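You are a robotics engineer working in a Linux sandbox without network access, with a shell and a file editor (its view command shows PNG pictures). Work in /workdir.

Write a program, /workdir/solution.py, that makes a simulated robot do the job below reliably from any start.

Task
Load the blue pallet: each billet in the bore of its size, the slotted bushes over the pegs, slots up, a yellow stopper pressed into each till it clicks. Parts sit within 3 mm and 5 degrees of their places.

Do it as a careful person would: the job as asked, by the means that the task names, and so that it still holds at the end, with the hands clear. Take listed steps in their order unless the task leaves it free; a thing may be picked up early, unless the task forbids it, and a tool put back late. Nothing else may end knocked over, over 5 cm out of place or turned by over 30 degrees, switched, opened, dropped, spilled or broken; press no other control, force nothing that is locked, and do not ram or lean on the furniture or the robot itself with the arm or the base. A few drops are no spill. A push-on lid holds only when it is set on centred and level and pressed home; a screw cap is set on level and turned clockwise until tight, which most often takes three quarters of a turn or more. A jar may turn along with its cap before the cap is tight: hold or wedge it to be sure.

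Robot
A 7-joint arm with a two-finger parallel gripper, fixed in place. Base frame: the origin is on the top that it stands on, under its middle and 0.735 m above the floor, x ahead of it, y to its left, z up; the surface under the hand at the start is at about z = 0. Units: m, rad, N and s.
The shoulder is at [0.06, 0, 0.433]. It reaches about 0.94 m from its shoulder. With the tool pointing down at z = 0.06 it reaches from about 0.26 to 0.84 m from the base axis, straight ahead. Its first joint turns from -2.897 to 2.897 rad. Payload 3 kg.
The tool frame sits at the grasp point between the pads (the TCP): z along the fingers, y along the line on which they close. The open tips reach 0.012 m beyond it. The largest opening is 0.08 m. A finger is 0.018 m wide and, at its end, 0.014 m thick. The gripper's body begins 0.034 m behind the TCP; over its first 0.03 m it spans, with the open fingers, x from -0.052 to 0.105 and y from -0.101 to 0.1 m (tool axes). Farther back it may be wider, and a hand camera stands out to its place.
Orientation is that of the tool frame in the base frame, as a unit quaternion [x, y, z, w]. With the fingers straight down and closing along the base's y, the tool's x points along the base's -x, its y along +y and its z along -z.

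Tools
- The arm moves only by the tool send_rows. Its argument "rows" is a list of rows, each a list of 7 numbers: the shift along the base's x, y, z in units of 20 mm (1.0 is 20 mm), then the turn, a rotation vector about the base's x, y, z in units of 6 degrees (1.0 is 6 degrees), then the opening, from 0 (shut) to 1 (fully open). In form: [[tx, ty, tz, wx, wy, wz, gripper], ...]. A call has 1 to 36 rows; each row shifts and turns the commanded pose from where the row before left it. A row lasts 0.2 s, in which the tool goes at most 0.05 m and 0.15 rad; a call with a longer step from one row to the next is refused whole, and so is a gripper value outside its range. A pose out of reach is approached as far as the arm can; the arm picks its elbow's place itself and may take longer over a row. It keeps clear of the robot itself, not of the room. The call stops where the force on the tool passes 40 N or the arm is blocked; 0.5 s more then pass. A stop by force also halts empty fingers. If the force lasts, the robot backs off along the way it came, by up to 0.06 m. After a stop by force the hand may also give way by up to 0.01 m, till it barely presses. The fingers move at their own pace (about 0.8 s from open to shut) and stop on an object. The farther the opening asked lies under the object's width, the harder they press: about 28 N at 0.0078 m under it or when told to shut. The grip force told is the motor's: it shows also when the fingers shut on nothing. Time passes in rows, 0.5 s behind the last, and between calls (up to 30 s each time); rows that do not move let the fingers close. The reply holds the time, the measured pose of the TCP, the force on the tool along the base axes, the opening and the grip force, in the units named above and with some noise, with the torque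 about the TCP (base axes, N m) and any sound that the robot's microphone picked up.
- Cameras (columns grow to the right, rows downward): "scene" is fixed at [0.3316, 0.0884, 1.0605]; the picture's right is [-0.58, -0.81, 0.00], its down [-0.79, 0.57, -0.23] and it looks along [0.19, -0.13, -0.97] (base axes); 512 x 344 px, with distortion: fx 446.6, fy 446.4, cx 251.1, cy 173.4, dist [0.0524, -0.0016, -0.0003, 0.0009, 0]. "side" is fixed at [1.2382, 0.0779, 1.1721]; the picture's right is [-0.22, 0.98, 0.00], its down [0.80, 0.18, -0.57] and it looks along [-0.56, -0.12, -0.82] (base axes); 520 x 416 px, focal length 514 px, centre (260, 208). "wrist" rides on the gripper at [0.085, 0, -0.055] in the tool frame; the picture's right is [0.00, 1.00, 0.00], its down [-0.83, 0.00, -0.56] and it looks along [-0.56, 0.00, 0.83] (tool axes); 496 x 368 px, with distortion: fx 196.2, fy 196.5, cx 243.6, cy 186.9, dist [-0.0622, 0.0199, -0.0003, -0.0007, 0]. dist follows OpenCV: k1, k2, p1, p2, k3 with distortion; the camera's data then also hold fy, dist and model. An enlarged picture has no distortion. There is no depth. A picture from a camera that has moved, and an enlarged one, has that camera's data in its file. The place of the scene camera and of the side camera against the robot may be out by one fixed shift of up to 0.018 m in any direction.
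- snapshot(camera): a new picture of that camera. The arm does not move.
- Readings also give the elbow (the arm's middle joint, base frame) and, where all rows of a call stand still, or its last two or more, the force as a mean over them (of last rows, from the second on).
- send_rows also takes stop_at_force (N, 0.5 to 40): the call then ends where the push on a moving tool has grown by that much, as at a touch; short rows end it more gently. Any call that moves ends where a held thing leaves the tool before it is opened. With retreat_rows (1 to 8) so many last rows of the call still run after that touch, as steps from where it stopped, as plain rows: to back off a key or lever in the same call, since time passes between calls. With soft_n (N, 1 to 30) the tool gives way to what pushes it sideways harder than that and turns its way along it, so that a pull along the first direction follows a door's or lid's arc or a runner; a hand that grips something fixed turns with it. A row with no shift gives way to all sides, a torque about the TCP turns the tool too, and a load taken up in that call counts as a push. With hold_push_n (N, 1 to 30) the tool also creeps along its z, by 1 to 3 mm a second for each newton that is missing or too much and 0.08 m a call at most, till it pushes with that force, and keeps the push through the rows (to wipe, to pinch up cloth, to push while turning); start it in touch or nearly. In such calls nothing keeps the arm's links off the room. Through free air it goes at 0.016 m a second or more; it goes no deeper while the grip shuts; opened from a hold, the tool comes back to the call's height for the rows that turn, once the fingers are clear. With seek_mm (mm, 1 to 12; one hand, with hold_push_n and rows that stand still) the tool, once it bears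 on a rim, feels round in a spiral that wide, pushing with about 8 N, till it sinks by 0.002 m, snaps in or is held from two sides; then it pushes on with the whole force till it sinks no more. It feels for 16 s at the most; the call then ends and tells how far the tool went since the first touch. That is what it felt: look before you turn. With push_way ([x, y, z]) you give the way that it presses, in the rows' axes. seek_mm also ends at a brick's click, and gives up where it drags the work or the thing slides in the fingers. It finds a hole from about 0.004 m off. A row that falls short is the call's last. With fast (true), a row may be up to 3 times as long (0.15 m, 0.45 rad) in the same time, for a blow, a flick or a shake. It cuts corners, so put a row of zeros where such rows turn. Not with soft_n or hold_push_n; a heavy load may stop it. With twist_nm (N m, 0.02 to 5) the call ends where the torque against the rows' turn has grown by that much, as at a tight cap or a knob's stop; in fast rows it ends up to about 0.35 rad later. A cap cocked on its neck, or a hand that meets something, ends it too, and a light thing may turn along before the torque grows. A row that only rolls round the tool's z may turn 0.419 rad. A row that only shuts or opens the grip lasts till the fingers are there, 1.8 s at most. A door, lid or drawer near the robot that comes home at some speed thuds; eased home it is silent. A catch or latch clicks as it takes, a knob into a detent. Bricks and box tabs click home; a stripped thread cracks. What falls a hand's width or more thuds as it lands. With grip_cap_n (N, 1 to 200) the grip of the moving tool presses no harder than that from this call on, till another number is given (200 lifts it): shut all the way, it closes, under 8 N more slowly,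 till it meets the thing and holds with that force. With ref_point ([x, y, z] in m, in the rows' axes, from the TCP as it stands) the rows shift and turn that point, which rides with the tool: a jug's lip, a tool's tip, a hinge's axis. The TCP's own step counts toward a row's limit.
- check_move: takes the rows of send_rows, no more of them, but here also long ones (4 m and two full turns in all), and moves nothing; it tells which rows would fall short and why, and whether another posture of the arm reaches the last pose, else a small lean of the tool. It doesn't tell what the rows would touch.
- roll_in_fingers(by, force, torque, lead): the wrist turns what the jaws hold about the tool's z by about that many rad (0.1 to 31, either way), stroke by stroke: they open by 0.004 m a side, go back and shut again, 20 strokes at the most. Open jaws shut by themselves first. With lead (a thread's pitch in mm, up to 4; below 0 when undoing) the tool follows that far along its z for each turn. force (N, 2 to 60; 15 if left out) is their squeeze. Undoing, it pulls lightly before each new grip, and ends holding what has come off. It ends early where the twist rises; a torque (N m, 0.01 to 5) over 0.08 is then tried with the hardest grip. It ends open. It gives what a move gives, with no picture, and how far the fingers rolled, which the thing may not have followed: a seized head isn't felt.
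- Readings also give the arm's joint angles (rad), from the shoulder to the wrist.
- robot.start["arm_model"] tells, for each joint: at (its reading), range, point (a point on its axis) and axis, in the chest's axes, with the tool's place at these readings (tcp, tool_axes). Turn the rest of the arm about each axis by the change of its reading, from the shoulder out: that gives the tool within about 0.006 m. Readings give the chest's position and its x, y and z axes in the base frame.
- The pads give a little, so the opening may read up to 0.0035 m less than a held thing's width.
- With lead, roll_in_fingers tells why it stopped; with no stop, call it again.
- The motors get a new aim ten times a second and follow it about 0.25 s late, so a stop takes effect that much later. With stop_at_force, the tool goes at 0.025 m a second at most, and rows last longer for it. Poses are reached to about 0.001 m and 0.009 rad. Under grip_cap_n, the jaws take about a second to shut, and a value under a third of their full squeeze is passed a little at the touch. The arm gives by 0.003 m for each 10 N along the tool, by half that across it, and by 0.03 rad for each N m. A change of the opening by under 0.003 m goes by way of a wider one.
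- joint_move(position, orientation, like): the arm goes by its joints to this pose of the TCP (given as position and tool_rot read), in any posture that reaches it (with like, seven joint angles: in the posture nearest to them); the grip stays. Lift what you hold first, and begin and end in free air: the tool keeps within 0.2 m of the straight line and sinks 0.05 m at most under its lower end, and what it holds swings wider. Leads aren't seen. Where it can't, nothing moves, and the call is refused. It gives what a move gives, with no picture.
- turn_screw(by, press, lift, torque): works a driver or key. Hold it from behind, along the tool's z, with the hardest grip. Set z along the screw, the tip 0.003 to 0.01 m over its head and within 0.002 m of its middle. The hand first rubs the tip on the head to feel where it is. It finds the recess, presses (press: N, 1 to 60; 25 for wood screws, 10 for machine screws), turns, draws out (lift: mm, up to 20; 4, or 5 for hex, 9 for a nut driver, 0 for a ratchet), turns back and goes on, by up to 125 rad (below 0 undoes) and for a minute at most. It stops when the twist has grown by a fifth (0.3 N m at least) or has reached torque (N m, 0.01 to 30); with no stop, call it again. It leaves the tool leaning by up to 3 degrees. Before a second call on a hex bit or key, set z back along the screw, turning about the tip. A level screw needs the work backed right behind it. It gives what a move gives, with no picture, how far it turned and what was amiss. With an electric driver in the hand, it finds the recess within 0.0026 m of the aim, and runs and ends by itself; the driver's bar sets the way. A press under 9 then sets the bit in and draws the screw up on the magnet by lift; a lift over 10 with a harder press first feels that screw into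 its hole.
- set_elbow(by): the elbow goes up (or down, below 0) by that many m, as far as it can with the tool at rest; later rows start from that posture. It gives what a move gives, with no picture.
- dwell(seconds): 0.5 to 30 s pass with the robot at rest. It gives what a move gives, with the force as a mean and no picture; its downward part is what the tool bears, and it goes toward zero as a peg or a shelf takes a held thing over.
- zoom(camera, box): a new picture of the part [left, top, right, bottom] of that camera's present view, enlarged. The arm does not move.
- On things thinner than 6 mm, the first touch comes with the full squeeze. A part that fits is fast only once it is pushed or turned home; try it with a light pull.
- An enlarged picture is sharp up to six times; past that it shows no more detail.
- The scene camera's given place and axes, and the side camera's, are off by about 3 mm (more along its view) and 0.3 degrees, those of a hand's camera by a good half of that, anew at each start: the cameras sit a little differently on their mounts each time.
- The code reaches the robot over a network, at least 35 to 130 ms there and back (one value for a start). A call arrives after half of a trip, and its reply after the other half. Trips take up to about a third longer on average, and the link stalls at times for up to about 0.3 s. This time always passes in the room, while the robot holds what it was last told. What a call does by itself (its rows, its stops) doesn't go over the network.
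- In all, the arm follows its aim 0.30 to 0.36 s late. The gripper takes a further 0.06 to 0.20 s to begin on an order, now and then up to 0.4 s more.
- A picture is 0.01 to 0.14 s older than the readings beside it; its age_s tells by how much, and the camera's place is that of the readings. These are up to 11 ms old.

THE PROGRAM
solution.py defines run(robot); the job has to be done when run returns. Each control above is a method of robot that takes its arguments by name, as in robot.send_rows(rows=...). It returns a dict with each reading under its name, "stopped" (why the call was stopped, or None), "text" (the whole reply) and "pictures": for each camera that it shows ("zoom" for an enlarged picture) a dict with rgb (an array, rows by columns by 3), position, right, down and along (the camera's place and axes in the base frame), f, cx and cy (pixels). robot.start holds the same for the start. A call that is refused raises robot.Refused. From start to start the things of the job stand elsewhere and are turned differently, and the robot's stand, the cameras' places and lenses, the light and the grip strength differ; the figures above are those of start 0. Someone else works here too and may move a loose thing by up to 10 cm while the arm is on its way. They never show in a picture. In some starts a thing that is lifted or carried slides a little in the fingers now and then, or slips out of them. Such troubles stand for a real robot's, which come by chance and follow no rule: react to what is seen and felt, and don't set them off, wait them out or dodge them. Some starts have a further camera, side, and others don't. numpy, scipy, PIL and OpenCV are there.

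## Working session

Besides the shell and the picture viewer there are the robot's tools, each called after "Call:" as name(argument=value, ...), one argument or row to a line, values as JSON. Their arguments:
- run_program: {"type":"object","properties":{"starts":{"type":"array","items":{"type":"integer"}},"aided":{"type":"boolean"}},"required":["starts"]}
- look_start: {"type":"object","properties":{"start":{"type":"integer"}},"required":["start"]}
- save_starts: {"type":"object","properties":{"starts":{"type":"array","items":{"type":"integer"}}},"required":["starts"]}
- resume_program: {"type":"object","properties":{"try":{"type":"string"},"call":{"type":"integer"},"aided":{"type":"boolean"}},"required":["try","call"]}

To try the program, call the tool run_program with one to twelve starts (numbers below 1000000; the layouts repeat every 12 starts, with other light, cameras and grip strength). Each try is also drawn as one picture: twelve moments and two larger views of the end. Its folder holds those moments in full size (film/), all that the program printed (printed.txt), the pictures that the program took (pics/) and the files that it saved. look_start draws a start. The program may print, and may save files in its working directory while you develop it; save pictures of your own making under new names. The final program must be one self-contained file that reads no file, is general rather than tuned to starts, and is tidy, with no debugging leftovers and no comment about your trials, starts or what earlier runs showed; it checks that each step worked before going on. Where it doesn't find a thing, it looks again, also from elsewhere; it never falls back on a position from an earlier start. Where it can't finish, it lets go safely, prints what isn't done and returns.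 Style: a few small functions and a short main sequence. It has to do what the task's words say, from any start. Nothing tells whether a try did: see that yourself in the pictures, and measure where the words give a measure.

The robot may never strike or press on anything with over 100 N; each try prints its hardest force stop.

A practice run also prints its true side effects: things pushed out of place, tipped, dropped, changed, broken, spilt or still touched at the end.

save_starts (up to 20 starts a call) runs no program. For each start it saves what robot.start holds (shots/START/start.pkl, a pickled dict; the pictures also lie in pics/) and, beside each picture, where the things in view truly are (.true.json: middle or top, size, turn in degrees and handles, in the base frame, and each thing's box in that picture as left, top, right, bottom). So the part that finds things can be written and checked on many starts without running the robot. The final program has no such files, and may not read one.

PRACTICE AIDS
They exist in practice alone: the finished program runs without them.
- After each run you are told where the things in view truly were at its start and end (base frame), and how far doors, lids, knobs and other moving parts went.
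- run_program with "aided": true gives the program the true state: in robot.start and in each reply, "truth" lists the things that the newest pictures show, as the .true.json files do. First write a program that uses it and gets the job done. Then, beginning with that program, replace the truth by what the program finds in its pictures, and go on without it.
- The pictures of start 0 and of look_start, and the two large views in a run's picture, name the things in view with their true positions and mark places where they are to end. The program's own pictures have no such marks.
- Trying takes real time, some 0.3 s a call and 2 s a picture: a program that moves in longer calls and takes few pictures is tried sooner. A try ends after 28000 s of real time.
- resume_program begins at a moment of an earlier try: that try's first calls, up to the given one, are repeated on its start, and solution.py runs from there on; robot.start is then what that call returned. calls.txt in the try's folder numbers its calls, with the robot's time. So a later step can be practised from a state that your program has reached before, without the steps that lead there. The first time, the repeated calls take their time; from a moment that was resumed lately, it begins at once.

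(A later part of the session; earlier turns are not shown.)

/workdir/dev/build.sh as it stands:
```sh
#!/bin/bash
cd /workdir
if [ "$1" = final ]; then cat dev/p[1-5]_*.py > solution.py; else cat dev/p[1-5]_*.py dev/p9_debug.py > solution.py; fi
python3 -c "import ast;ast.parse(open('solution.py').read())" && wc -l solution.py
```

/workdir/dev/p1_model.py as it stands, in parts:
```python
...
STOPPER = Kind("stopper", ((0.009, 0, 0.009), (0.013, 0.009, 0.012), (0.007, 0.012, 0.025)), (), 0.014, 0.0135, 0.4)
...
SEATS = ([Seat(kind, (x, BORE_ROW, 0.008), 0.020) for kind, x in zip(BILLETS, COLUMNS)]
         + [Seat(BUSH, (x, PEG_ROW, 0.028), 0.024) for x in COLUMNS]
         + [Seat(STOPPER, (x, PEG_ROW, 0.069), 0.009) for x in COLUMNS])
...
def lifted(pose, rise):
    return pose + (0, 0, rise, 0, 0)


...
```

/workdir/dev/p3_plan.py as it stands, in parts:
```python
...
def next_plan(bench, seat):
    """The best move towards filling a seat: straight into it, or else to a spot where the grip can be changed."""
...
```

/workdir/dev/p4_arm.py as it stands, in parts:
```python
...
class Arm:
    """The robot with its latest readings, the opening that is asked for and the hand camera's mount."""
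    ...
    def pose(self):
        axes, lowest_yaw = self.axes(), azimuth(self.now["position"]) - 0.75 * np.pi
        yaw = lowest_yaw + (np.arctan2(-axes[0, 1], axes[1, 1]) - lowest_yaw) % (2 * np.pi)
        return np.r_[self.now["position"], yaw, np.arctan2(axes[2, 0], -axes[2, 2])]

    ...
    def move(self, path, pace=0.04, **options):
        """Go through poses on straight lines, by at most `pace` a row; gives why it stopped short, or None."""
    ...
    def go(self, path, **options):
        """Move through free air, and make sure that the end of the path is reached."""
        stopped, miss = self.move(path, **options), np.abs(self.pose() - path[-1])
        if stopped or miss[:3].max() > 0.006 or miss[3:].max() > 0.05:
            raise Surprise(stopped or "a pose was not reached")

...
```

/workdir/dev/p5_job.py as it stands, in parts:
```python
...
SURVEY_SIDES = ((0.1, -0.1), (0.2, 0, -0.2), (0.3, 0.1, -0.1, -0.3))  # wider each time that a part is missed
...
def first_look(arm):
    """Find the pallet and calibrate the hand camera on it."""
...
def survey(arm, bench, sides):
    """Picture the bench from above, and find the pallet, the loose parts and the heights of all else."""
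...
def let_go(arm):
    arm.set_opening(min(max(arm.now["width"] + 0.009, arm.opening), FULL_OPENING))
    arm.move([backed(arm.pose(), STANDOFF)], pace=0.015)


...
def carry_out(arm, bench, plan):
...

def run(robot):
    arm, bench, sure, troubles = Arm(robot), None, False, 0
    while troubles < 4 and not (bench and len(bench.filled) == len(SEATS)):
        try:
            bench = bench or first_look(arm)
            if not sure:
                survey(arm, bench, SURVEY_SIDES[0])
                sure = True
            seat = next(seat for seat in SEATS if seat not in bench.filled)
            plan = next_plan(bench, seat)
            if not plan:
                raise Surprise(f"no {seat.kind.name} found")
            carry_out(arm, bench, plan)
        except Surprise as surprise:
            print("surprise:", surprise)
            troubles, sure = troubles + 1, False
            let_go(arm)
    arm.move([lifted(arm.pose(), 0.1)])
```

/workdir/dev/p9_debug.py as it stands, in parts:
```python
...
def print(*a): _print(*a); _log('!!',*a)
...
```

```bash
cd /workdir; cut -c1-260 runs/012_start1/log.txt | head -75
```

```text
  #1 t2 send 4 {} [0.1928, -0.4583, 0.3504] w 0.0802 F [0.0, 0.2, 0.3] J [-1.3, -0.1, -0.0, 2.4, -0.0, 0.8, -1.3]  
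  #2 zoom [0, 0, 512, 344]
  #3 t7 send 20 {} [0.3519, -0.3601, 0.2323] w 0.0802 F [0.1, -0.6, 0.9] J [-1.0, 0.1, 0.1, 2.6, -0.2, 0.3, -2.7]  
  #4 zoom [86, 4, 400, 237]
  #5 t11 send 15 {} [0.38, -0.3934, 0.2327] w 0.0802 F [0.1, 0.1, -0.2] J [-0.9, 0.2, 0.1, 2.4, -0.0, 0.5, -1.5]  
  #6 zoom [87, 4, 401, 237]
  #7 t17 send 27 {} [0.363, -0.4092, 0.2364] w 0.0802 F [0.2, 0.1, 1.4] J [-0.6, 0.2, -0.3, 2.4, 0.1, 0.6, 1.2]  
  #8 zoom [86, 5, 400, 238]
  #9 t21 send 15 {} [0.4215, -0.4654, 0.2188] w 0.0802 F [0.6, 0.4, -0.1] J [-0.8, 0.6, -0.1, 1.7, 0.1, 1.2, -0.0]  
  #10 zoom [87, 5, 401, 238]
calibrate (array([ 0.364 , -0.3995,  0.0005,  5.4932,  0.    ]), array([-0.3889, -0.8864, -1.6168, -0.2164, -1.3079, -0.4591])) (0.2s)
  #11 t25 send 12 {} [0.3187, -0.179, 0.3373] w 0.0802 F [0.2, -0.5, -0.2] J [-0.7, -0.4, 0.0, 2.7, 0.1, 1.2, 0.2]  
  #12 zoom [87, 5, 401, 238]
  #13 t28 send 7 {} [0.4068, -0.2909, 0.3408] w 0.0802 F [0.3, -0.2, 0.2] J [-0.7, 0.0, -0.0, 2.2, 0.1, 1.2, 0.2]  
  #14 zoom [87, 4, 401, 237]
  #15 t30 send 7 {} [0.4973, -0.4027, 0.3433] w 0.0802 F [-0.2, 0.4, 0.3] J [-0.7, 0.4, -0.1, 1.7, 0.1, 1.3, 0.1]  
  #16 zoom [86, 5, 400, 238]
  #17 t32 send 6 {} [0.5634, -0.4981, 0.3587] w 0.0802 F [0.5, 0.7, 1.4] J [-0.7, 0.6, -0.1, 1.4, 0.1, 1.2, 0.1]  
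  #18 zoom [87, 5, 401, 238]
  #19 t34 send 8 {} [0.406, -0.626, 0.3618] w 0.0802 F [-0.7, 0.2, -1.0] J [-1.0, 0.6, -0.2, 1.3, 0.1, 1.2, -0.2]  
!! surprise: a pose was not reached
  #20 t35 send 1 {} [0.406, -0.626, 0.3619] w 0.0802 F [0.1, -0.6, 0.5] J [-1.0, 0.6, -0.2, 1.3, 0.1, 1.2, -0.2]  
  #21 t37 send 6 {} [0.4074, -0.6244, 0.4227] w 0.0802 F [-0.6, 0.5, -0.2] J [-1.0, 0.6, -0.2, 1.2, 0.1, 1.4, -0.2]  
  #22 t41 send 15 {} [0.3192, -0.1767, 0.3374] w 0.0802 F [-0.5, 0.0, -0.3] J [-0.7, -0.4, 0.1, 2.7, 0.1, 1.2, 0.2]  
  #23 zoom [89, 5, 403, 238]
  #24 t43 send 7 {} [0.409, -0.292, 0.3388] w 0.0802 F [-0.4, 1.0, 0.1] J [-0.7, 0.0, 0.0, 2.2, 0.1, 1.2, 0.2]  
  #25 zoom [86, 4, 400, 236]
  #26 t46 send 7 {} [0.4948, -0.4052, 0.3422] w 0.0802 F [0.7, 0.1, 0.0] J [-0.7, 0.4, -0.0, 1.7, 0.1, 1.3, 0.1]  
  #27 zoom [87, 6, 401, 239]
  #28 t48 send 6 {} [0.5643, -0.4953, 0.3615] w 0.0802 F [0.8, 0.2, 0.4] J [-0.7, 0.6, -0.0, 1.4, 0.0, 1.2, 0.1]  
  #29 zoom [86, 5, 400, 238]
  #30 t50 send 9 {} [0.4057, -0.6216, 0.363] w 0.0802 F [0.3, -0.6, 0.0] J [-1.0, 0.6, -0.1, 1.4, 0.0, 1.2, -0.2]  
  #31 zoom [88, 3, 402, 236]
  #32 t52 send 7 {} [0.3349, -0.5225, 0.3437] w 0.0802 F [0.2, -0.8, -0.5] J [-1.0, 0.4, -0.1, 1.7, -0.0, 1.3, -0.2]  
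  #33 zoom [86, 6, 400, 238]
  #34 t55 send 7 {} [0.2486, -0.4166, 0.3366] w 0.0802 F [-0.1, -0.1, 0.4] J [-1.0, 0.0, -0.2, 2.2, -0.1, 1.2, -0.2]  
  #35 zoom [88, 4, 402, 237]
  #36 t57 send 7 {} [0.1622, -0.2973, 0.3369] w 0.0802 F [0.5, -0.5, 0.7] J [-1.0, -0.4, -0.2, 2.7, -0.2, 1.2, -0.2]  
  #37 zoom [87, 5, 401, 238]
track_pallet (True, array([ 0.3641, -0.3993,  0.0005,  5.4959,  0.    ]), 0.9) (0.2s)
find_parts [('sl', [0.165, -0.336, 0.0, -0.0, -0.0]), ('sl', [0.073, -0.258, 0.0, -0.0, -0.0]), ('sl', [0.185, -0.248, 0.0, 0.0, 0.0]), ('sl', [0.263, -0.221, 0.0, -0.0, -0.0]), ('25', [0.22, -0.406, 0.0, -0.0, 0.0]), ('st', [0.337, -0.231, 0.0, -0.0, -0.0]), 
next_plan 
== 20 mm billet cost 0.50 [ 0.3188 -0.5386  0.0005 -1.1229  0.    ] grip [ 0.  0. 38.] 0.0deg [ 0.3197 -0.3122  0.0085 -1.1387  0.    ] SEAT (0.2s)
  #38 t66 send 13 {} [0.3197, -0.54, 0.1003] w 0.0365 F [-0.2, -0.4, -1.1] J [-1.0, 0.7, -0.1, 2.0, 0.1, 0.5, -0.1]  
  #39 zoom [155, 117, 332, 248]
refine [ 0.7 -1.4 -0.   0.  -0. ] 0.89 est-true [ 0.5 -1.1  0.5]
  #40 t69 send 8 {'soft_n': 20, 'stop_at_force': 6} [0.32, -0.5401, 0.0381] w 0.0365 F [-0.4, -0.2, 0.3] J [-1.0, 0.9, -0.1, 1.9, 0.2, 0.4, -0.1]  
  #41 t70 send 1 {} [0.32, -0.5401, 0.038] w 0.0195 F [-0.2, 0.5, 1.0] J [-1.0, 0.9, -0.1, 1.9, 0.2, 0.4, -0.1]  
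  #42 t72 send 6 {} [0.3193, -0.5397, 0.0986] w 0.0195 F [-0.2, 0.4, -0.9] J [-1.0, 0.7, -0.1, 2.0, 0.1, 0.5, -0.1]  
  #43 t75 send 11 {} [0.3214, -0.3128, 0.0875] w 0.0195 F [0.0, 0.1, -1.2] J [-0.8, 0.5, -0.0, 2.6, 0.2, 0.0, 0.1]  
  #44 zoom [125, 126, 360, 301]
held_part ('grip [-1.1  0.7 38. ] -1.3deg', 'was', 'grip [ 0.  0. 38.] 0.0deg', 0.84, 'est-true [ 0.1 -1.9 -0.6]') (0.0s)
track_pallet (True, array([ 0.3637, -0.4   ,  0.0002,  5.4947,  0.    ]), 0.91) (0.0s)
  #45 t77 send 5 {'soft_n': 20, 'stop_at_force': 6} [0.3198, -0.312, 0.0694] w 0.0195 F [-0.1, -0.4, -1.1] J [-0.8, 0.6, -0.0, 2.6, 0.2, -0.0, 0.1]  
  #46 t80 send 10 {'soft_n': 5, 'stop_at_force': 7} [0.3197, -0.3126, 0.0459] w 0.0195 F [0.0, -0.1, 0.2] J [-0.8, 0.6, 0.0, 2.6, 0.2, -0.1, 0.1]  STOP stopped in row 10: the force on the tool changed by as much as was asked; the commanded pose now lies on the
lower -0.00038814386449863465 (0.0s)
  #47 t81 send 1 {} [0.3197, -0.3126, 0.0458] w 0.0285 F [0.5, 0.0, -0.8] J [-0.8, 0.6, 0.0, 2.6, 0.2, -0.1, 0.1]  
  #48 t83 send 6 {} [0.3192, -0.3116, 0.1059] w 0.0285 F [-1.0, 0.6, 0.7] J [-0.8, 0.4, -0.0, 2.6, 0.2, 0.1, 0.1]  
  #49 zoom [126, 102, 362, 277]
track_pallet (True, array([ 0.3635, -0.4002,  0.0004,  5.494 ,  0.    ]), 0.91) (0.0s)
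seat_rise -0.0004951221401883399 (0.0s)
next_plan 
== 25 mm billet cost 0.55 [ 0.2204 -0.4057  0.0005 -1.7178  0.    ] grip [ 0.  0. 38.] 0.0deg [ 0.363  -0.357   0.0084 -1.6525  0.    ] SEAT (0.2s)
  #50 t86 send 10 {} [0.222, -0.4057, 0.0967] w 0.0404 F [-0.7, 0.9, 0.2] J [-1.0, 0.5, -0.1, 2.5, 0.4, 0.2, 0.2]  
  #51 zoom [154, 122, 331, 253]
refine [-0.3 -0.6 -0.   0.   0. ] 0.89 est-true [-0.9 -0.3  0.5]
  #52 t90 send 7 {'soft_n': 20, 'stop_at_force': 6} [0.2202, -0.4062, 0.0383] w 0.0404 F [-0.6, -0.3, 0.6] J [-1.1, 0.7, -0.0, 2.4, 0.5, 0.0, 0.2]  
  #53 t91 send 1 {} [0.2203, -0.4059, 0.0383] w 0.0247 F [0.0, 0.0, 0.8] J [-1.1, 0.7, -0.0, 2.4, 0.5, 0.0, 0.1]  
  #54 t93 send 6 {} [0.2206, -0.4049, 0.0999] w 0.0 F [0.1, -0.6, 0.5] J [-1.0, 0.5, -0.1, 2.5, 0.4, 0.2, 0.2]  
  #55 t94 send 9 {} [0.2203, -0.405, 0.1008] w 0.0 F [0.3, -0.6, 1.1] J [-1.0, 0.5, -0.1, 2.5, 0.4, 0.2, 0.2]  STOP stopped in row 1: the held thing left the tool; the commanded pose is now the measured one
!! surprise: stopped in row 1: the held thing left the tool; the commanded pose is now the measured one
  #56 t96 send 1 {} [0.2207, -0.405, 0.0997] w 0.0082 F [-0.1, -0.3, -0.5] J [-1.0, 0.5, -0.1, 2.5, 0.4, 0.2, 0.2]  
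  #57 t97 send 5 {} [0.2218, -0.4049, 0.1598] w 0.0082 F [-0.6, -0.1, -1.2] J [-0.8, 0.3, -0.3, 2.6, 0.3, 0.3, 0.3]  
  #58 t100 send 11 {} [0.3206, -0.1795, 0.341] w 0.0082 F [0.2, 0.1, -0.4] J [-0.5, -0.4, -0.2, 2.7, 0.0, 1.2, 0.3]  
  #59 zoom [87, 4, 401, 237]
```

```bash
cd /workdir; python3 - <<'E'
s=open('dev/p4_arm.py').read()
s=s.replace("miss[:3].max() > 0.006 or miss[3:].max() > 0.05","miss[:3].max() > 0.015 or miss[3:].max() > 0.08")
open('dev/p4_arm.py','w').write(s)
s=open('dev/p5_job.py').read()
i=s.index('def run(robot)')
s=s[:i]+'''def run(robot):
    arm, bench, sure, troubles, skipped = Arm(robot), None, False, 0, []
    while troubles < 8 and not (bench and len(bench.filled + skipped) == len(SEATS)):
        try:
            bench = bench or first_look(arm)
            if not sure:
                survey(arm, bench, SURVEY_SIDES[0])
                sure = True
            seat = next(seat for seat in SEATS if seat not in bench.filled + skipped)
            plan = next_plan(bench, seat)
            if not plan or (seat.kind is STOPPER and SEATS[SEATS.index(seat) - 4] in skipped):
                print("skip", seat.kind.name)
                skipped.append(seat)
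                continue
            carry_out(arm, bench, plan)
        except Surprise as surprise:
            print("surprise:", surprise)
            troubles, sure = troubles + 1, False
            let_go(arm)
    arm.move([lifted(arm.pose(), 0.1)])
'''
open('dev/p5_job.py','w').write(s)
E
dev/build.sh
```

```text
928 solution.py
```

Call:
run_program(
  starts=[0,1,2,3,4,5],
  aided=true,
)

```text
start 0: the program ran to its end; ended at 446 s after 219 calls; force stops 0; side effects: none; picture: runs/013_start0/film.png
truly, at the start (base frame, m): thirty five millimetre billet middle [0.63, -0.197, 0.025], turned 127.0 degrees; thirty millimetre billet middle [0.598, 0.077, 0.025], turned -43.0 degrees; twenty five millimetre billet middle [0.913, -0.073, 0.025], turned -50.0 degrees; twenty millimetre billet middle [0.73, -0.043, 0.025], turned -62.0 degrees; slotted bush middle [0.409, -0.162, 0.025], turned -119.0 degrees; slotted bush middle [0.257, 0.05, 0.025], turned -164.0 degrees; slotted bush middle [0.278, -0.125, 0.025], turned 91.0 degrees; slotted bush middle [0.337, -0.078, 0.025], turned 131.0 degrees; bush stopper middle [0.81, -0.099, 0.013], turned -14.0 degrees; bush stopper middle [0.75, 0.06, 0.013], turned -43.0 degrees; bush stopper middle [0.317, -0.242, 0.013], turned 34.0 degrees; bush stopper middle [0.19, -0.13, 0.013], turned -112.0 degrees; comparator head middle [0.3, -0.463, 0.187], slid to 0.0003 (shut 0.0, open 0.042); pulse button middle [0.492, -0.355, 0.075], slid to -0.0 (shut 0.0, open 0.004); demagnetiser power switch middle [0.492, -0.43, 0.081], turned to 0.0 degrees (shut 0.0, open 60.0); bore plug middle [0.435, -0.265, 0.018], turned 90.0 degrees
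truly, at the end (base frame, m): thirty five millimetre billet middle [0.633, 0.005, 0.033], turned 131.0 degrees; thirty millimetre billet middle [0.571, 0.006, 0.033], turned -37.0 degrees; twenty five millimetre billet middle [0.509, 0.006, 0.033], turned 150.0 degrees; twenty millimetre billet middle [0.447, 0.006, 0.033], turned -57.0 degrees; slotted bush middle [0.446, -0.057, 0.053], turned -117.0 degrees; slotted bush middle [0.633, -0.058, 0.053], turned -170.0 degrees; slotted bush middle [0.571, -0.057, 0.053], turned 84.0 degrees; slotted bush middle [0.509, -0.057, 0.053], turned 123.0 degrees; bush stopper middle [0.571, -0.057, 0.082], turned -13.0 degrees; bush stopper middle [0.509, -0.057, 0.082], turned -54.0 degrees; bush stopper middle [0.446, -0.057, 0.082], turned 41.0 degrees; bush stopper middle [0.633, -0.058, 0.082], turned -148.0 degrees; parts pallet middle [0.54, -0.024, 0.026], turned 180.0 degrees; bore plug middle [0.435, -0.265, 0.018], turned 90.0 degrees; pulse button middle [0.492, -0.355, 0.075], slid to -0.0 (shut 0.0, open 0.004); bore plug middle [0.4, -0.245, 0.018], turned 90.0 degrees
truly, parts that move: comparator head slides from 0 (shut) to 42 (open) mm: 0.3 at the start, 0.3 to 0.3 on the way, 0.3 at the end; pulse button slides from 0 (shut) to 4 (open) mm: -0 at the start, -0 to -0 on the way, -0 at the end; demagnetiser power switch turns from 0 (shut) to 60 (open) degrees: 0 at the start, 0 to 0 on the way, 0 at the end; vice jaw slides from 0 (shut) to 36 (open) mm: 0 at the start, 0 to 0 on the way, 0 at the end; vice crank turns from 0 (shut) to 3240 (open) degrees: 0 at the start, 0 to 0 on the way, 0 at the end; parts scale tare button slides from 0 (shut) to 2 (open) mm: -0 at the start, -0 to -0 on the way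, -0 at the end
surprise: the fingers missed the stopper

start 1: the program ran to its end; ended at 365 s after 175 calls; force stops 0; side effects: none; picture: runs/013_start1/film.png
truly, at the start (base frame, m): thirty five millimetre billet middle [0.491, -0.519, 0.025], turned -32.0 degrees; thirty millimetre billet middle [0.374, -0.737, 0.025], turned -169.0 degrees; twenty five millimetre billet middle [0.221, -0.406, 0.025], turned 78.0 degrees; twenty millimetre billet middle [0.319, -0.539, 0.025], turned -78.0 degrees; slotted bush middle [0.165, -0.337, 0.025], turned 22.0 degrees; slotted bush middle [0.184, -0.248, 0.025], turned -129.0 degrees; slotted bush middle [0.074, -0.258, 0.025], turned -121.0 degrees; slotted bush middle [0.262, -0.221, 0.025], turned 154.0 degrees; bush stopper middle [0.464, -0.604, 0.013], turned 96.0 degrees; bush stopper middle [0.419, -0.657, 0.013], turned 70.0 degrees; bush stopper middle [0.262, -0.587, 0.013], turned -90.0 degrees; bush stopper middle [0.336, -0.231, 0.013], turned -145.0 degrees; pulse button middle [0.097, -0.599, 0.075], slid to -0.0 (shut 0.0, open 0.004); bore plug middle [0.12, -0.495, 0.018], turned 45.0 degrees; bore plug middle [0.11, -0.456, 0.018], turned 45.0 degrees; demagnetiser power switch middle [0.044, -0.652, 0.081], turned to 0.0 degrees (shut 0.0, open 60.0)
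truly, at the end (base frame, m): thirty five millimetre billet middle [0.451, -0.444, 0.033], turned -31.0 degrees; thirty millimetre billet middle [0.407, -0.4, 0.033], turned 150.0 degrees; twenty five millimetre billet middle [0.363, -0.356, 0.033], turned 81.0 degrees; twenty millimetre billet middle [0.319, -0.313, 0.033], turned -78.0 degrees; slotted bush middle [0.275, -0.357, 0.053], turned 22.0 degrees; slotted bush middle [0.406, -0.488, 0.053], turned -119.0 degrees; slotted bush middle [0.363, -0.445, 0.053], turned -123.0 degrees; slotted bush middle [0.318, -0.401, 0.053], turned 157.0 degrees; bush stopper middle [0.275, -0.357, 0.082], turned 96.0 degrees; bush stopper middle [0.406, -0.488, 0.082], turned 80.0 degrees; bush stopper middle [0.363, -0.445, 0.082], turned -92.0 degrees; bush stopper middle [0.318, -0.401, 0.082], turned -147.0 degrees; parts pallet middle [0.364, -0.4, 0.026], turned 135.0 degrees; bore plug middle [0.12, -0.495, 0.018], turned 45.0 degrees; pulse button middle [0.097, -0.599, 0.075], slid to -0.0 (shut 0.0, open 0.004); bore plug middle [0.11, -0.456, 0.018], turned 45.0 degrees
truly, parts that move: pulse button slides from 0 (shut) to 4 (open) mm: -0 at the start, -0 to -0 on the way, -0 at the end; demagnetiser power switch turns from 0 (shut) to 60 (open) degrees: 0 at the start, 0 to 0 on the way, 0 at the end; comparator head slides from 0 (shut) to 42 (open) mm: 0.3 at the start, 0.3 to 0.3 on the way, 0.3 at the end; vice jaw slides from 0 (shut) to 36 (open) mm: 0 at the start, 0 to 0 on the way, 0 at the end; comparator power button slides from 0 (shut) to 4 (open) mm: -0 at the start, -0 to -0 on the way, -0 at the end

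start 2: the program ran to its end; ended at 440 s after 217 calls; force stops 0; side effects: billet on the floor; stopper on the floor; picture: runs/013_start2/film.png
truly, at the start (base frame, m): thirty five millimetre billet middle [0.908, 0.039, 0.025], turned -1.0 degrees; thirty millimetre billet middle [0.803, -0.108, 0.025], turned -6.0 degrees; twenty five millimetre billet middle [0.728, -0.026, 0.025], turned 103.0 degrees; twenty millimetre billet middle [0.709, -0.081, 0.025], turned -167.0 degrees; slotted bush middle [0.464, -0.16, 0.025], turned 78.0 degrees; slotted bush middle [0.322, -0.287, 0.025], turned 53.0 degrees; slotted bush middle [0.298, -0.043, 0.025], turned 157.0 degrees; slotted bush middle [0.533, 0.076, 0.025], turned 81.0 degrees; bush stopper middle [0.713, 0.059, 0.013], turned -95.0 degrees; bush stopper middle [0.525, -0.144, 0.013], turned 40.0 degrees; bush stopper middle [0.376, -0.125, 0.013], turned -118.0 degrees; bush stopper middle [0.564, -0.237, 0.013], turned -13.0 degrees; parts pallet middle [0.54, -0.025, 0.026], turned -180.0 degrees
truly, at the end (base frame, m): thirty five millimetre billet middle [0.846, 0.244, -0.717], turned 170.0 degrees; thirty millimetre billet middle [0.57, 0.005, 0.033], turned -12.0 degrees; twenty five millimetre billet middle [0.509, 0.005, 0.033], turned 106.0 degrees; twenty millimetre billet middle [0.447, 0.005, 0.033], turned -174.0 degrees; slotted bush middle [0.447, -0.058, 0.053], turned 77.0 degrees; slotted bush middle [0.633, -0.058, 0.053], turned 50.0 degrees; slotted bush middle [0.571, -0.058, 0.053], turned 158.0 degrees; slotted bush middle [0.509, -0.058, 0.053], turned 93.0 degrees; bush stopper middle [0.755, 0.228, -0.723], turned -42.0 degrees; bush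 stopper middle [0.571, -0.058, 0.082], turned 34.0 degrees; bush stopper middle [0.447, -0.058, 0.082], turned -120.0 degrees; bush stopper middle [0.509, -0.058, 0.082], turned -8.0 degrees; parts pallet middle [0.54, -0.025, 0.026], turned -180.0 degrees; bore plug middle [0.435, -0.265, 0.018], turned 90.0 degrees; bore plug middle [0.4, -0.245, 0.018], turned 90.0 degrees; pulse button middle [0.492, -0.355, 0.075], slid to -0.0 (shut 0.0, open 0.004)
truly, parts that move: pulse button slides from 0 (shut) to 4 (open) mm: -0 at the start, -0 to -0 on the way, -0 at the end; vice jaw slides from 0 (shut) to 36 (open) mm: 0 at the start, 0 to 0 on the way, 0 at the end; comparator head slides from 0 (shut) to 42 (open) mm: 0.3 at the start, 0.3 to 0.3 on the way, 0.3 at the end; demagnetiser power switch turns from 0 (shut) to 60 (open) degrees: 0 at the start, 0 to 0 on the way, 0 at the end
surprise: stopped in row 6: the held thing left the tool; the commanded pose is now the measured one
surprise: stopped in row 22: the held thing left the tool; the commanded pose is now the measured one
skip 35 mm billet
surprise: the slotted bush is no longer where it was
skip stopper

start 3: the program ran to its end; ended at 544 s after 304 calls; force stops 0; side effects: none; picture: runs/013_start3/film.png
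truly, at the start (base frame, m): thirty five millimetre billet middle [0.665, 0.271, 0.025], turned -38.0 degrees; thirty millimetre billet middle [0.57, 0.332, 0.025], turned -131.0 degrees; twenty five millimetre billet middle [0.613, 0.393, 0.025], turned -21.0 degrees; twenty millimetre billet middle [0.545, 0.215, 0.025], turned -40.0 degrees; slotted bush middle [0.392, 0.114, 0.025], turned 29.0 degrees; slotted bush middle [0.243, 0.187, 0.025], turned 74.0 degrees; slotted bush middle [0.267, 0.241, 0.025], turned -152.0 degrees; slotted bush middle [0.435, 0.161, 0.025], turned 112.0 degrees; bush stopper middle [0.519, 0.294, 0.013], turned 135.0 degrees; bush stopper middle [0.613, 0.607, 0.013], turned 49.0 degrees; bush stopper middle [0.162, 0.217, 0.013], turned -70.0 degrees; bush stopper middle [0.469, 0.221, 0.013], turned -121.0 degrees; parts pallet middle [0.4, 0.364, 0.026], turned -135.0 degrees
truly, at the end (base frame, m): thirty five millimetre billet middle [0.444, 0.451, 0.033], turned -12.0 degrees; thirty millimetre billet middle [0.4, 0.407, 0.033], turned -128.0 degrees; twenty five millimetre billet middle [0.356, 0.364, 0.033], turned -21.0 degrees; twenty millimetre billet middle [0.313, 0.32, 0.033], turned -42.0 degrees; slotted bush middle [0.357, 0.275, 0.053], turned 24.0 degrees; slotted bush middle [0.489, 0.407, 0.053], turned 72.0 degrees; slotted bush middle [0.401, 0.319, 0.053], turned -159.0 degrees; slotted bush middle [0.444, 0.363, 0.053], turned 102.0 degrees; bush stopper middle [0.357, 0.275, 0.082], turned 132.0 degrees; bush stopper middle [0.613, 0.607, 0.013], turned 49.0 degrees; bush stopper middle [0.162, 0.217, 0.013], turned -70.0 degrees; bush stopper middle [0.401, 0.319, 0.082], turned -120.0 degrees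; parts pallet middle [0.4, 0.364, 0.026], turned -135.0 degrees; bore plug middle [0.456, 0.11, 0.018], turned 135.0 degrees; setting master middle [0.297, -0.071, 0.03], turned 135.0 degrees; bore plug middle [0.495, 0.12, 0.018], turned 135.0 degrees
truly, parts that move: pulse button slides from 0 (shut) to 4 (open) mm: -0 at the start, -0 to -0 on the way, -0 at the end; vice jaw slides from 0 (shut) to 36 (open) mm: 0 at the start, 0 to 0 on the way, 0 at the end; comparator head slides from 0 (shut) to 42 (open) mm: 0.3 at the start, 0.3 to 0.3 on the way, 0.3 at the end; demagnetiser power switch turns from 0 (shut) to 60 (open) degrees: 0 at the start, 0 to 0 on the way, 0 at the end
surprise: the stopper is no longer where it was
surprise: the stopper is no longer where it was
surprise: the stopper is no longer where it was
surprise: the stopper is no longer where it was
surprise: the stopper is no longer where it was
surprise: the stopper is no longer where it was
surprise: the stopper is no longer where it was
surprise: the stopper is no longer where it was

start 4: the program ran to its end; ended at 428 s after 208 calls; force stops 0; side effects: none; picture: runs/013_start4/film.png
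truly, at the start (base frame, m): thirty five millimetre billet middle [0.907, -0.024, 0.025], turned -174.0 degrees; thirty millimetre billet middle [0.767, -0.194, 0.025], turned -174.0 degrees; twenty five millimetre billet middle [0.717, -0.125, 0.025], turned -92.0 degrees; twenty millimetre billet middle [0.618, 0.074, 0.025], turned -155.0 degrees; slotted bush middle [0.262, -0.12, 0.025], turned 5.0 degrees; slotted bush middle [0.343, -0.208, 0.025], turned -92.0 degrees; slotted bush middle [0.529, -0.196, 0.025], turned 179.0 degrees; slotted bush middle [0.523, -0.251, 0.025], turned 178.0 degrees; bush stopper middle [0.592, -0.184, 0.013], turned 37.0 degrees; bush stopper middle [0.748, 0.023, 0.013], turned 21.0 degrees; bush stopper middle [0.353, -0.076, 0.013], turned -98.0 degrees; bush stopper middle [0.248, -0.023, 0.013], turned -24.0 degrees; parts pallet middle [0.54, -0.025, 0.026], turned -180.0 degrees; bore plug middle [0.4, -0.245, 0.018], turned 90.0 degrees; bore plug middle [0.435, -0.265, 0.018], turned 90.0 degrees; pulse button middle [0.492, -0.355, 0.075], slid to -0.0 (shut 0.0, open 0.004)
truly, at the end (base frame, m): thirty five millimetre billet middle [0.633, 0.005, 0.033], turned 61.0 degrees; thirty millimetre billet middle [0.571, 0.005, 0.033], turned -173.0 degrees; twenty five millimetre billet middle [0.509, 0.005, 0.033], turned -95.0 degrees; twenty millimetre billet middle [0.447, 0.005, 0.033], turned -162.0 degrees; slotted bush middle [0.571, -0.058, 0.053], turned -1.0 degrees; slotted bush middle [0.447, -0.058, 0.053], turned -94.0 degrees; slotted bush middle [0.509, -0.058, 0.053], turned 178.0 degrees; slotted bush middle [0.633, -0.058, 0.053], turned 171.0 degrees; bush stopper middle [0.447, -0.058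, 0.082], turned 33.0 degrees; bush stopper middle [0.509, -0.058, 0.082], turned 26.0 degrees; bush stopper middle [0.571, -0.058, 0.082], turned -102.0 degrees; bush stopper middle [0.633, -0.058, 0.082], turned -123.0 degrees; parts pallet middle [0.54, -0.025, 0.026], turned -180.0 degrees; bore plug middle [0.435, -0.265, 0.018], turned 90.0 degrees; pulse button middle [0.492, -0.355, 0.075], slid to -0.0 (shut 0.0, open 0.004); bore plug middle [0.4, -0.245, 0.018], turned 90.0 degrees
truly, parts that move: pulse button slides from 0 (shut) to 4 (open) mm: -0 at the start, -0 to -0 on the way, -0 at the end; vice jaw slides from 0 (shut) to 36 (open) mm: 0 at the start, 0 to 0 on the way, 0 at the end; comparator head slides from 0 (shut) to 42 (open) mm: 0.3 at the start, 0.3 to 0.3 on the way, 0.3 at the end; vice crank turns from 0 (shut) to 3240 (open) degrees: 0 at the start, 0 to 0 on the way, 0 at the end; demagnetiser power switch turns from 0 (shut) to 60 (open) degrees: 0 at the start, 0 to 0 on the way, 0 at the end
surprise: the 35 mm billet is no longer where it was

start 5: the program ran to its end; ended at 474 s after 279 calls; force stops 0; side effects: none; picture: runs/013_start5/film.png
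truly, at the start (base frame, m): thirty five millimetre billet middle [0.759, -0.123, 0.025], turned -150.0 degrees; thirty millimetre billet middle [0.648, -0.131, 0.025], turned 3.0 degrees; twenty five millimetre billet middle [0.754, 0.02, 0.025], turned -45.0 degrees; twenty millimetre billet middle [0.712, -0.029, 0.025], turned 36.0 degrees; slotted bush middle [0.454, -0.214, 0.025], turned -85.0 degrees; slotted bush middle [0.194, 0.055, 0.025], turned 169.0 degrees; slotted bush middle [0.267, 0.039, 0.025], turned -96.0 degrees; slotted bush middle [0.331, -0.165, 0.025], turned 136.0 degrees; bush stopper middle [0.409, -0.151, 0.013], turned -112.0 degrees; bush stopper middle [0.767, -0.027, 0.013], turned 0.0 degrees; bush stopper middle [0.252, -0.269, 0.013], turned -77.0 degrees; bush stopper middle [0.301, -0.097, 0.013], turned 72.0 degrees; parts pallet middle [0.49, -0.025, 0.026], turned -180.0 degrees
truly, at the end (base frame, m): thirty five millimetre billet middle [0.583, 0.005, 0.033], turned -140.0 degrees; thirty millimetre billet middle [0.521, 0.005, 0.033], turned 1.0 degrees; twenty five millimetre billet middle [0.459, 0.005, 0.033], turned -45.0 degrees; twenty millimetre billet middle [0.397, 0.005, 0.033], turned 39.0 degrees; slotted bush middle [0.397, -0.058, 0.053], turned -81.0 degrees; slotted bush middle [0.194, 0.054, 0.025], turned 169.0 degrees; slotted bush middle [0.521, -0.057, 0.053], turned -99.0 degrees; slotted bush middle [0.459, -0.058, 0.053], turned 128.0 degrees; bush stopper middle [0.409, -0.151, 0.013], turned -112.0 degrees; bush stopper middle [0.767, -0.027, 0.013], turned 0.0 degrees; bush stopper middle [0.252, -0.269, 0.013], turned -77.0 degrees; bush stopper middle [0.301, -0.097, 0.013], turned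 72.0 degrees; parts pallet middle [0.49, -0.025, 0.026], turned -180.0 degrees; bore plug middle [0.35, -0.245, 0.018], turned 90.0 degrees; setting master middle [0.11, -0.26, 0.03], turned 90.0 degrees; bore plug middle [0.385, -0.265, 0.018], turned 90.0 degrees
truly, parts that move: pulse button slides from 0 (shut) to 4 (open) mm: -0 at the start, -0 to -0 on the way, -0 at the end; vice jaw slides from 0 (shut) to 36 (open) mm: 0 at the start, 0 to 0 on the way, 0 at the end; demagnetiser power switch turns from 0 (shut) to 60 (open) degrees: 0 at the start, 0 to 0 on the way, 0 at the end; vice crank turns from 0 (shut) to 3240 (open) degrees: 0 at the start, 0 to 0 on the way, 0 at the end
surprise: a pose was not reached
surprise: a pose was not reached
surprise: a pose was not reached
surprise: a pose was not reached
surprise: a pose was not reached
surprise: a pose was not reached
surprise: a pose was not reached
surprise: a pose was not reached
```

```bash
cd /workdir; grep -n -B12 -A2 "^!! surprise: stopped" runs/013_start2/log.txt | cut -c1-250
```

```text
86-  #61 t113 send 5 {} [0.57, 0.0056, 0.1067] w 0.0388 F [-0.2, -0.5, -0.2] J [0.3, 0.6, -0.2, 2.3, 0.5, 0.3, -0.1]  
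87-  #62 zoom [126, 101, 361, 276]
88-track_pallet (True, array([ 0.5401, -0.0248,  0.0016,  0.0054, -0.    ]), 0.93) (0.0s)
89-seat_rise -0.0007817113177700785 (0.0s)
90-next_plan 
91-== 35 mm billet cost 6.41 [0.909  0.0396 0.001  3.1882 0.    ] grip [ 0.   0.  40.9] 42.0deg [ 0.5985 -0.1511  0.0016 -0.2735  0.    ] STAGE (0.5s)
92-  #63 t121 send 35 {} [0.867, 0.0385, 0.0877] w 0.051 F [0.7, 0.1, -0.4] J [-0.1, 1.3, -0.0, 1.2, -0.9, -0.1, -2.3]  
93-  #64 zoom [157, 128, 333, 259]
94-refine [-1.  -0.3 -0.   0.  -0. ] 0.98 est-true [-0.   0.3  1. ]
95-  #65 t125 send 9 {'soft_n': 20, 'stop_at_force': 6} [0.9082, 0.0391, 0.0418] w 0.051 F [-0.3, 0.4, -0.5] J [-0.1, 1.6, 0.3, 0.7, -0.8, 0.1, -2.7]  
96-  #66 t127 send 1 {} [0.9082, 0.0391, 0.0419] w 0.0346 F [0.5, -0.2, 0.9] J [-0.1, 1.6, 0.3, 0.7, -0.8, 0.1, -2.7]  
97-  #67 t129 send 6 {} [0.8679, 0.0379, 0.0862] w 0.0 F [0.8, -0.5, 0.2] J [-0.1, 1.3, 0.0, 1.2, -0.9, -0.1, -2.3]  STOP stopped in row 6: the held thing left the tool; the commanded pose is now the measured one
98:!! surprise: stopped in row 6: the held thing left the tool; the commanded pose is now the measured one
99-  #68 t130 send 1 {} [0.8679, 0.038, 0.0861] w 0.008 F [0.2, 1.2, -0.2] J [-0.1, 1.3, 0.0, 1.2, -0.9, -0.1, -2.3]  
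100-  #69 t132 send 5 {} [0.8278, 0.0356, 0.1305] w 0.008 F [0.9, -0.1, -0.4] J [0.1, 1.1, -0.3, 1.5, -0.9, -0.2, -2.1]  
--
116-  #85 zoom [88, 5, 402, 238]
117-track_pallet (True, array([ 0.5406, -0.0248,  0.0013,  0.0015, -0.    ]), 0.86) (0.3s)
118-find_parts [('sl', [0.466, -0.161, 0.001, -0.0, -0.0]), ('sl', [0.299, -0.044, 0.001, -0.0, -0.0]), ('sl', [0.533, 0.076, 0.001, -0.0, 0.0]), ('sl', [0.323, -0.286, 0.001, 0.0, -0.0]), ('st', [0.377, -0.125, 0.001, 0.0, -0.0]), ('st', [0.713, 0.0
119-next_plan 
120-== 35 mm billet cost 7.39 [0.9024 0.0401 0.0013 2.9274 0.    ] grip [ 0.   0.  40.9] 30.0deg [ 0.6336  0.0054  0.0093  0.7947 -0.    ] SEAT (0.4s)
121-  #86 t167 send 29 {} [0.8736, 0.0451, 0.0935] w 0.0506 F [-0.9, 0.8, 0.1] J [0.1, 1.2, -0.1, 1.2, -0.3, 0.2, -2.6]  
122-  #87 zoom [154, 128, 330, 259]
123-refine [-0.5  0.1 -0.   0.   0. ] 0.98 est-true [-1.1  0.2  1.3]
124-  #88 t170 send 8 {'soft_n': 20, 'stop_at_force': 6} [0.9011, 0.0399, 0.0421] w 0.0506 F [0.0, -0.7, -0.3] J [0.1, 1.5, -0.1, 0.8, -0.2, 0.4, -2.6]  
125-  #89 t172 send 1 {} [0.9012, 0.04, 0.0421] w 0.0342 F [0.3, 0.5, 0.5] J [0.1, 1.5, -0.1, 0.8, -0.2, 0.4, -2.6]  
126-  #90 t174 send 6 {} [0.8731, 0.048, 0.0939] w 0.0342 F [0.5, 0.2, -3.2] J [0.1, 1.2, -0.1, 1.2, -0.3, 0.2, -2.5]  
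127-  #91 t179 send 23 {} [0.6415, 0.0056, 0.1598] w 0.0 F [-0.2, 1.4, -0.4] J [0.7, 0.9, -0.7, 1.8, 0.2, 1.1, -0.8] thud, thud, thud, thud STOP stopped in row 22: the held thing left the tool; the commanded pose is now the measured one
128:!! surprise: stopped in row 22: the held thing left the tool; the commanded pose is now the measured one
129-  #92 t180 send 1 {} [0.6417, 0.0059, 0.16] w 0.0081 F [-0.6, 0.0, -0.6] J [0.7, 0.9, -0.7, 1.8, 0.2, 1.1, -0.8]  
130-  #93 t182 send 5 {} [0.6597, 0.03, 0.2107] w 0.0081 F [0.8, -0.9, -0.1] J [0.7, 0.8, -0.7, 1.7, 0.2, 1.2, -0.8]  
```

```bash
cd /workdir; grep -m2 -B5 "^!! " runs/013_start3/log.txt | cut -c1-250; echo; grep -m1 -B7 -A3 "^!! " runs/013_start5/log.txt | cut -c1-250; echo; grep -m1 -B7 "^!! " runs/013_start0/log.txt | cut -c1-250; echo;  grep -m1 -B5 "^!! " runs/013_start4/log.txt | cut -c1-250; grep -B4 "bush is no longer" runs/013_start2/log.txt | cut -c1-250
```

```text
next_plan 
== stopper cost 1.20 [ 0.1617  0.2176 -0.0007  0.8718  0.    ] grip [ 0.   0.  27.9] 20.0deg [ 0.4452  0.3628  0.0686  0.7555 -0.    ] SEAT (0.1s)
  #160 t324 send 15 {} [0.1754, 0.2331, 0.0845] w 0.03 F [0.8, -0.1, -0.4] J [1.0, 0.4, 0.1, 2.8, 0.2, 0.3, 0.1]  
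  #161 zoom [157, 124, 333, 255]
refine [-0.  -0.9  0.   0.  -0. ] 0.00 est-true [-0.4 -0.3 -1.2]
!! surprise: the stopper is no longer where it was
--
next_plan 
== stopper cost 1.19 [ 0.1613  0.2179 -0.0002  0.8738  0.    ] grip [ 0.   0.  27.9] 20.0deg [ 0.4446  0.3627  0.0688  0.7561 -0.    ] SEAT (0.1s)
  #180 t355 send 11 {} [0.1745, 0.2326, 0.0842] w 0.03 F [-0.2, -0.7, -0.7] J [1.0, 0.4, 0.1, 2.8, 0.1, 0.3, 0.1]  
  #181 zoom [156, 125, 333, 256]
refine [ 0.1 -1.3 -0.   0.   0. ] 0.00 est-true [-0.6 -0.4 -0.7]
!! surprise: the stopper is no longer where it was

== slotted bush cost 4.35 [ 0.1939  0.0541  0.     -0.1397 -0.    ] grip [ 0.  0. 41.] 36.0deg [ 0.5829 -0.0573  0.0281 -0.1091 -0.    ] SEAT (0.3s)
  #111 t198 send 14 {} [0.2287, 0.049, 0.0871] w 0.0459 F [0.2, 0.5, 0.1] J [0.2, 0.4, -0.0, 2.9, 0.4, 0.5, -0.1]  
  #112 zoom [155, 132, 332, 263]
refine [-0.5  0.3 -0.   0.  -0. ] 0.94 est-true [-0.5 -0.6  0. ]
  #113 t200 send 7 {'soft_n': 20, 'stop_at_force': 6} [0.2011, 0.0533, 0.0514] w 0.0459 F [0.2, 0.7, 0.0] J [0.2, 0.5, 0.1, 2.9, 0.6, 0.3, -0.2]  
  #114 t202 send 1 {} [0.2012, 0.0533, 0.0515] w 0.0293 F [0.6, 0.3, -0.2] J [0.2, 0.5, 0.1, 2.9, 0.6, 0.3, -0.2]  
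  #115 t202 send 6 {} [0.2012, 0.0533, 0.0515] w 0.0293 F [0.2, 0.4, 0.4] J [0.2, 0.5, 0.1, 2.9, 0.6, 0.3, -0.2]  
!! surprise: a pose was not reached
  #116 t204 send 1 {} [0.2012, 0.0533, 0.0514] w 0.0383 F [0.6, -0.5, -0.1] J [0.2, 0.5, 0.1, 2.9, 0.6, 0.3, -0.2]  
  #117 t205 send 5 {} [0.2357, 0.0468, 0.1004] w 0.0383 F [0.7, 0.3, -0.1] J [0.2, 0.3, -0.0, 2.9, 0.4, 0.6, -0.1]  
  #118 t208 send 10 {} [0.3685, 0.0816, 0.3389] w 0.0383 F [-0.8, -0.6, 0.7] J [0.2, -0.4, -0.0, 2.7, 0.1, 1.2, 0.2]  

next_plan 
== stopper cost 0.78 [0.7505 0.0611 0.0005 0.0882 0.    ] grip [ 0.   0.  25.5] 0.0deg [ 0.4473 -0.0579  0.0694  0.1134 -0.    ] SEAT (0.4s)
  #134 t249 send 9 {} [0.7515, 0.0629, 0.0871] w 0.0302 F [-0.3, -0.4, 1.0] J [0.1, 1.0, -0.1, 1.5, 0.1, 0.7, -0.0]  
  #135 zoom [153, 116, 329, 247]
refine [-0.5 -0.9 -0.   0.  -0. ] 0.87 est-true [0.  0.2 0. ]
  #136 t252 send 8 {'soft_n': 20, 'stop_at_force': 6} [0.7501, 0.0598, 0.0259] w 0.0302 F [0.3, 0.2, -0.4] J [0.1, 1.1, -0.0, 1.4, 0.1, 0.6, -0.0]  
  #137 t254 send 1 {} [0.7501, 0.0599, 0.0259] w 0.0001 F [-0.4, 0.9, 0.2] J [0.1, 1.1, -0.0, 1.4, 0.1, 0.6, -0.0]  
!! surprise: the fingers missed the stopper

next_plan 
== 35 mm billet cost 3.99 [ 0.9083 -0.0241 -0.0008  2.8514  0.    ] grip [ 3.5  0.  41. ] 36.0deg [ 0.6328  0.0045  0.0076  1.0551 -0.    ] SEAT (0.4s)
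  #65 t119 send 30 {} [0.8702, -0.0132, 0.0862] w 0.0508 F [0.5, -0.4, -0.7] J [-0.0, 1.2, -0.0, 1.2, -0.9, 0.2, -2.1]  
  #66 zoom [157, 123, 334, 254]
refine [-0.1 -0.  -0.   0.   0. ] 0.03 est-true [ 27.3 -68.1  -0.8]
!! surprise: the 35 mm billet is no longer where it was
== slotted bush cost 0.24 [ 0.533   0.0758  0.0013 -1.4118  0.    ] grip [ 0.  0. 38.] 0.0deg [ 0.509  -0.0573  0.0295 -0.9124 -0.    ] SEAT (0.2s)
  #122 t233 send 17 {} [0.5343, 0.0771, 0.0991] w 0.0463 F [0.3, 0.3, -0.8] J [2.8, -0.6, -2.8, 2.4, -0.7, 0.3, 2.1]  
  #123 zoom [154, 120, 330, 251]
refine [-0.2 -0.6 -0.   0.   0. ] 0.11 est-true [57.8  2.2  1.3]
!! surprise: the slotted bush is no longer where it was
```

```bash
cd /workdir; ls runs/013_start3/pics | head -100 | tr '\n' ' ' | cut -c1-600; echo; sed -n 130,215p runs/013_start2/log.txt | grep send | cut -c1-170 | head -24
```

```text
000_scene.json 000_scene.png 000_side.json 000_side.png 000_wrist.json 000_wrist.png 002_zoom.json 002_zoom.png 005_zoom.json 005_zoom.png 007_zoom.json 007_zoom.png 010_zoom.json 010_zoom.png 012_zoom.json 012_zoom.png 015_zoom.json 015_zoom.png 017_zoom.json 017_zoom.png 019_zoom.json 019_zoom.png 022_zoom.json 022_zoom.png 024_zoom.json 024_zoom.png 026_zoom.json 026_zoom.png 029_zoom.json 029_zoom.png 031_zoom.json 031_zoom.png 034_zoom.json 034_zoom.png 040_zoom.json 040_zoom.png 047_zoom.json 047_zoom.png 049_zoom.json 049_zoom.png 056_zoom.json 056_zoom.png 062_zoom.json 062_zoom.png 06

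  #93 t182 send 5 {} [0.6597, 0.03, 0.2107] w 0.0081 F [0.8, -0.9, -0.1] J [0.7, 0.8, -0.7, 1.7, 0.2, 1.2, -0.8]  
  #94 t185 send 12 {} [0.3668, 0.0797, 0.34] w 0.0081 F [0.8, 0.2, -0.7] J [1.0, -0.5, -0.8, 2.7, -0.3, 1.2, 0.5]  
  #96 t188 send 7 {} [0.5087, 0.0801, 0.3405] w 0.0081 F [-0.4, -1.1, -0.7] J [1.2, 0.1, -1.1, 2.2, 0.1, 1.2, 0.1]  
  #98 t190 send 7 {} [0.6478, 0.069, 0.3418] w 0.0081 F [-1.2, 0.0, 0.3] J [0.9, 0.6, -0.9, 1.7, 0.5, 1.4, -0.1]  
  #100 t192 send 7 {} [0.7652, 0.0634, 0.361] w 0.0081 F [0.9, 0.2, -0.2] J [0.7, 0.8, -0.9, 1.4, 0.6, 1.3, -0.2]  
  #102 t195 send 8 {} [0.7538, -0.1358, 0.3611] w 0.0081 F [0.2, 0.2, 0.0] J [0.4, 0.8, -0.9, 1.4, 0.6, 1.3, -0.4]  
  #104 t197 send 6 {} [0.6397, -0.1303, 0.3434] w 0.0081 F [0.4, -0.1, -0.5] J [0.6, 0.6, -1.0, 1.7, 0.4, 1.4, -0.5]  
  #106 t199 send 7 {} [0.4945, -0.1226, 0.3385] w 0.0081 F [0.0, 0.6, 0.5] J [1.1, 0.1, -1.3, 2.2, 0.0, 1.2, -0.2]  
  #108 t202 send 7 {} [0.3589, -0.1153, 0.337] w 0.0081 F [0.2, -0.5, 1.0] J [0.7, -0.6, -1.0, 2.6, -0.5, 1.3, 0.2]  
  #110 t210 send 10 {} [0.4638, -0.1593, 0.0975] w 0.0462 F [1.0, 1.2, -0.2] J [1.9, -0.7, -2.5, 2.4, -1.2, 0.4, 0.3]  
  #112 t213 send 7 {'soft_n': 20, 'stop_at_force': 6} [0.4634, -0.16, 0.0391] w 0.0462 F [-0.2, 0.0, -0.7] J [2.0, -0.8, -2.6, 2.3, -1.4, 0.4, 0.5]  
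  #113 t215 send 1 {} [0.4635, -0.16, 0.0391] w 0.0297 F [0.1, -0.6, 0.0] J [2.0, -0.8, -2.6, 2.3, -1.4, 0.4, 0.5]  
  #114 t217 send 6 {} [0.4649, -0.1596, 0.0986] w 0.0297 F [0.7, 0.5, -2.4] J [1.8, -0.7, -2.4, 2.4, -1.2, 0.5, 0.3]  
  #115 t220 send 8 {} [0.4461, -0.0595, 0.1134] w 0.0297 F [0.0, 0.7, -1.9] J [2.0, -0.6, -2.4, 2.6, -1.3, 0.4, 0.7]  
  #117 t222 send 6 {'soft_n': 20, 'stop_at_force': 6} [0.447, -0.0574, 0.0933] w 0.0297 F [0.1, 0.9, -1.6] J [2.0, -0.7, -2.4, 2.5, -1.3, 0.5, 0.7]  
  #118 t225 send 12 {'soft_n': 5, 'stop_at_force': 7} [0.4471, -0.0579, 0.0674] w 0.0297 F [-0.5, 0.5, 0.2] J [2.1, -0.7, -2.5, 2.5, -1.4, 0.5, 0.7]  STOP stopped in row 
  #119 t226 send 1 {} [0.4471, -0.0579, 0.0673] w 0.0383 F [0.7, -0.8, 0.2] J [2.1, -0.7, -2.5, 2.5, -1.4, 0.5, 0.7]  
  #120 t228 send 6 {} [0.4494, -0.0578, 0.1275] w 0.0383 F [-0.1, -0.1, 0.5] J [1.9, -0.6, -2.3, 2.6, -1.2, 0.5, 0.6]  
  #122 t233 send 17 {} [0.5343, 0.0771, 0.0991] w 0.0463 F [0.3, 0.3, -0.8] J [2.8, -0.6, -2.8, 2.4, -0.7, 0.3, 2.1]  
  #124 t234 send 1 {} [0.5343, 0.0771, 0.099] w 0.0553 F [-0.6, 0.0, 0.3] J [2.8, -0.6, -2.8, 2.4, -0.7, 0.3, 2.1]  
  #125 t236 send 6 {} [0.5329, 0.0776, 0.1607] w 0.0553 F [0.9, 0.5, -0.3] J [2.6, -0.4, -2.5, 2.4, -0.6, 0.4, 2.0]  
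  #126 t240 send 15 {} [0.3659, 0.0823, 0.3373] w 0.0553 F [-0.2, 0.8, -0.5] J [1.2, -0.7, -1.0, 2.7, -0.4, 1.3, 0.7]  
  #128 t242 send 7 {} [0.5056, 0.0796, 0.3394] w 0.0553 F [-0.7, 0.1, 0.1] J [1.8, -0.3, -1.7, 2.2, -0.2, 1.2, 0.4]  
  #130 t244 send 7 {} [0.6468, 0.0688, 0.3418] w 0.0553 F [0.4, -0.2, 0.4] J [2.4, -0.7, -2.1, 1.7, -0.5, 1.4, 0.5]  
```

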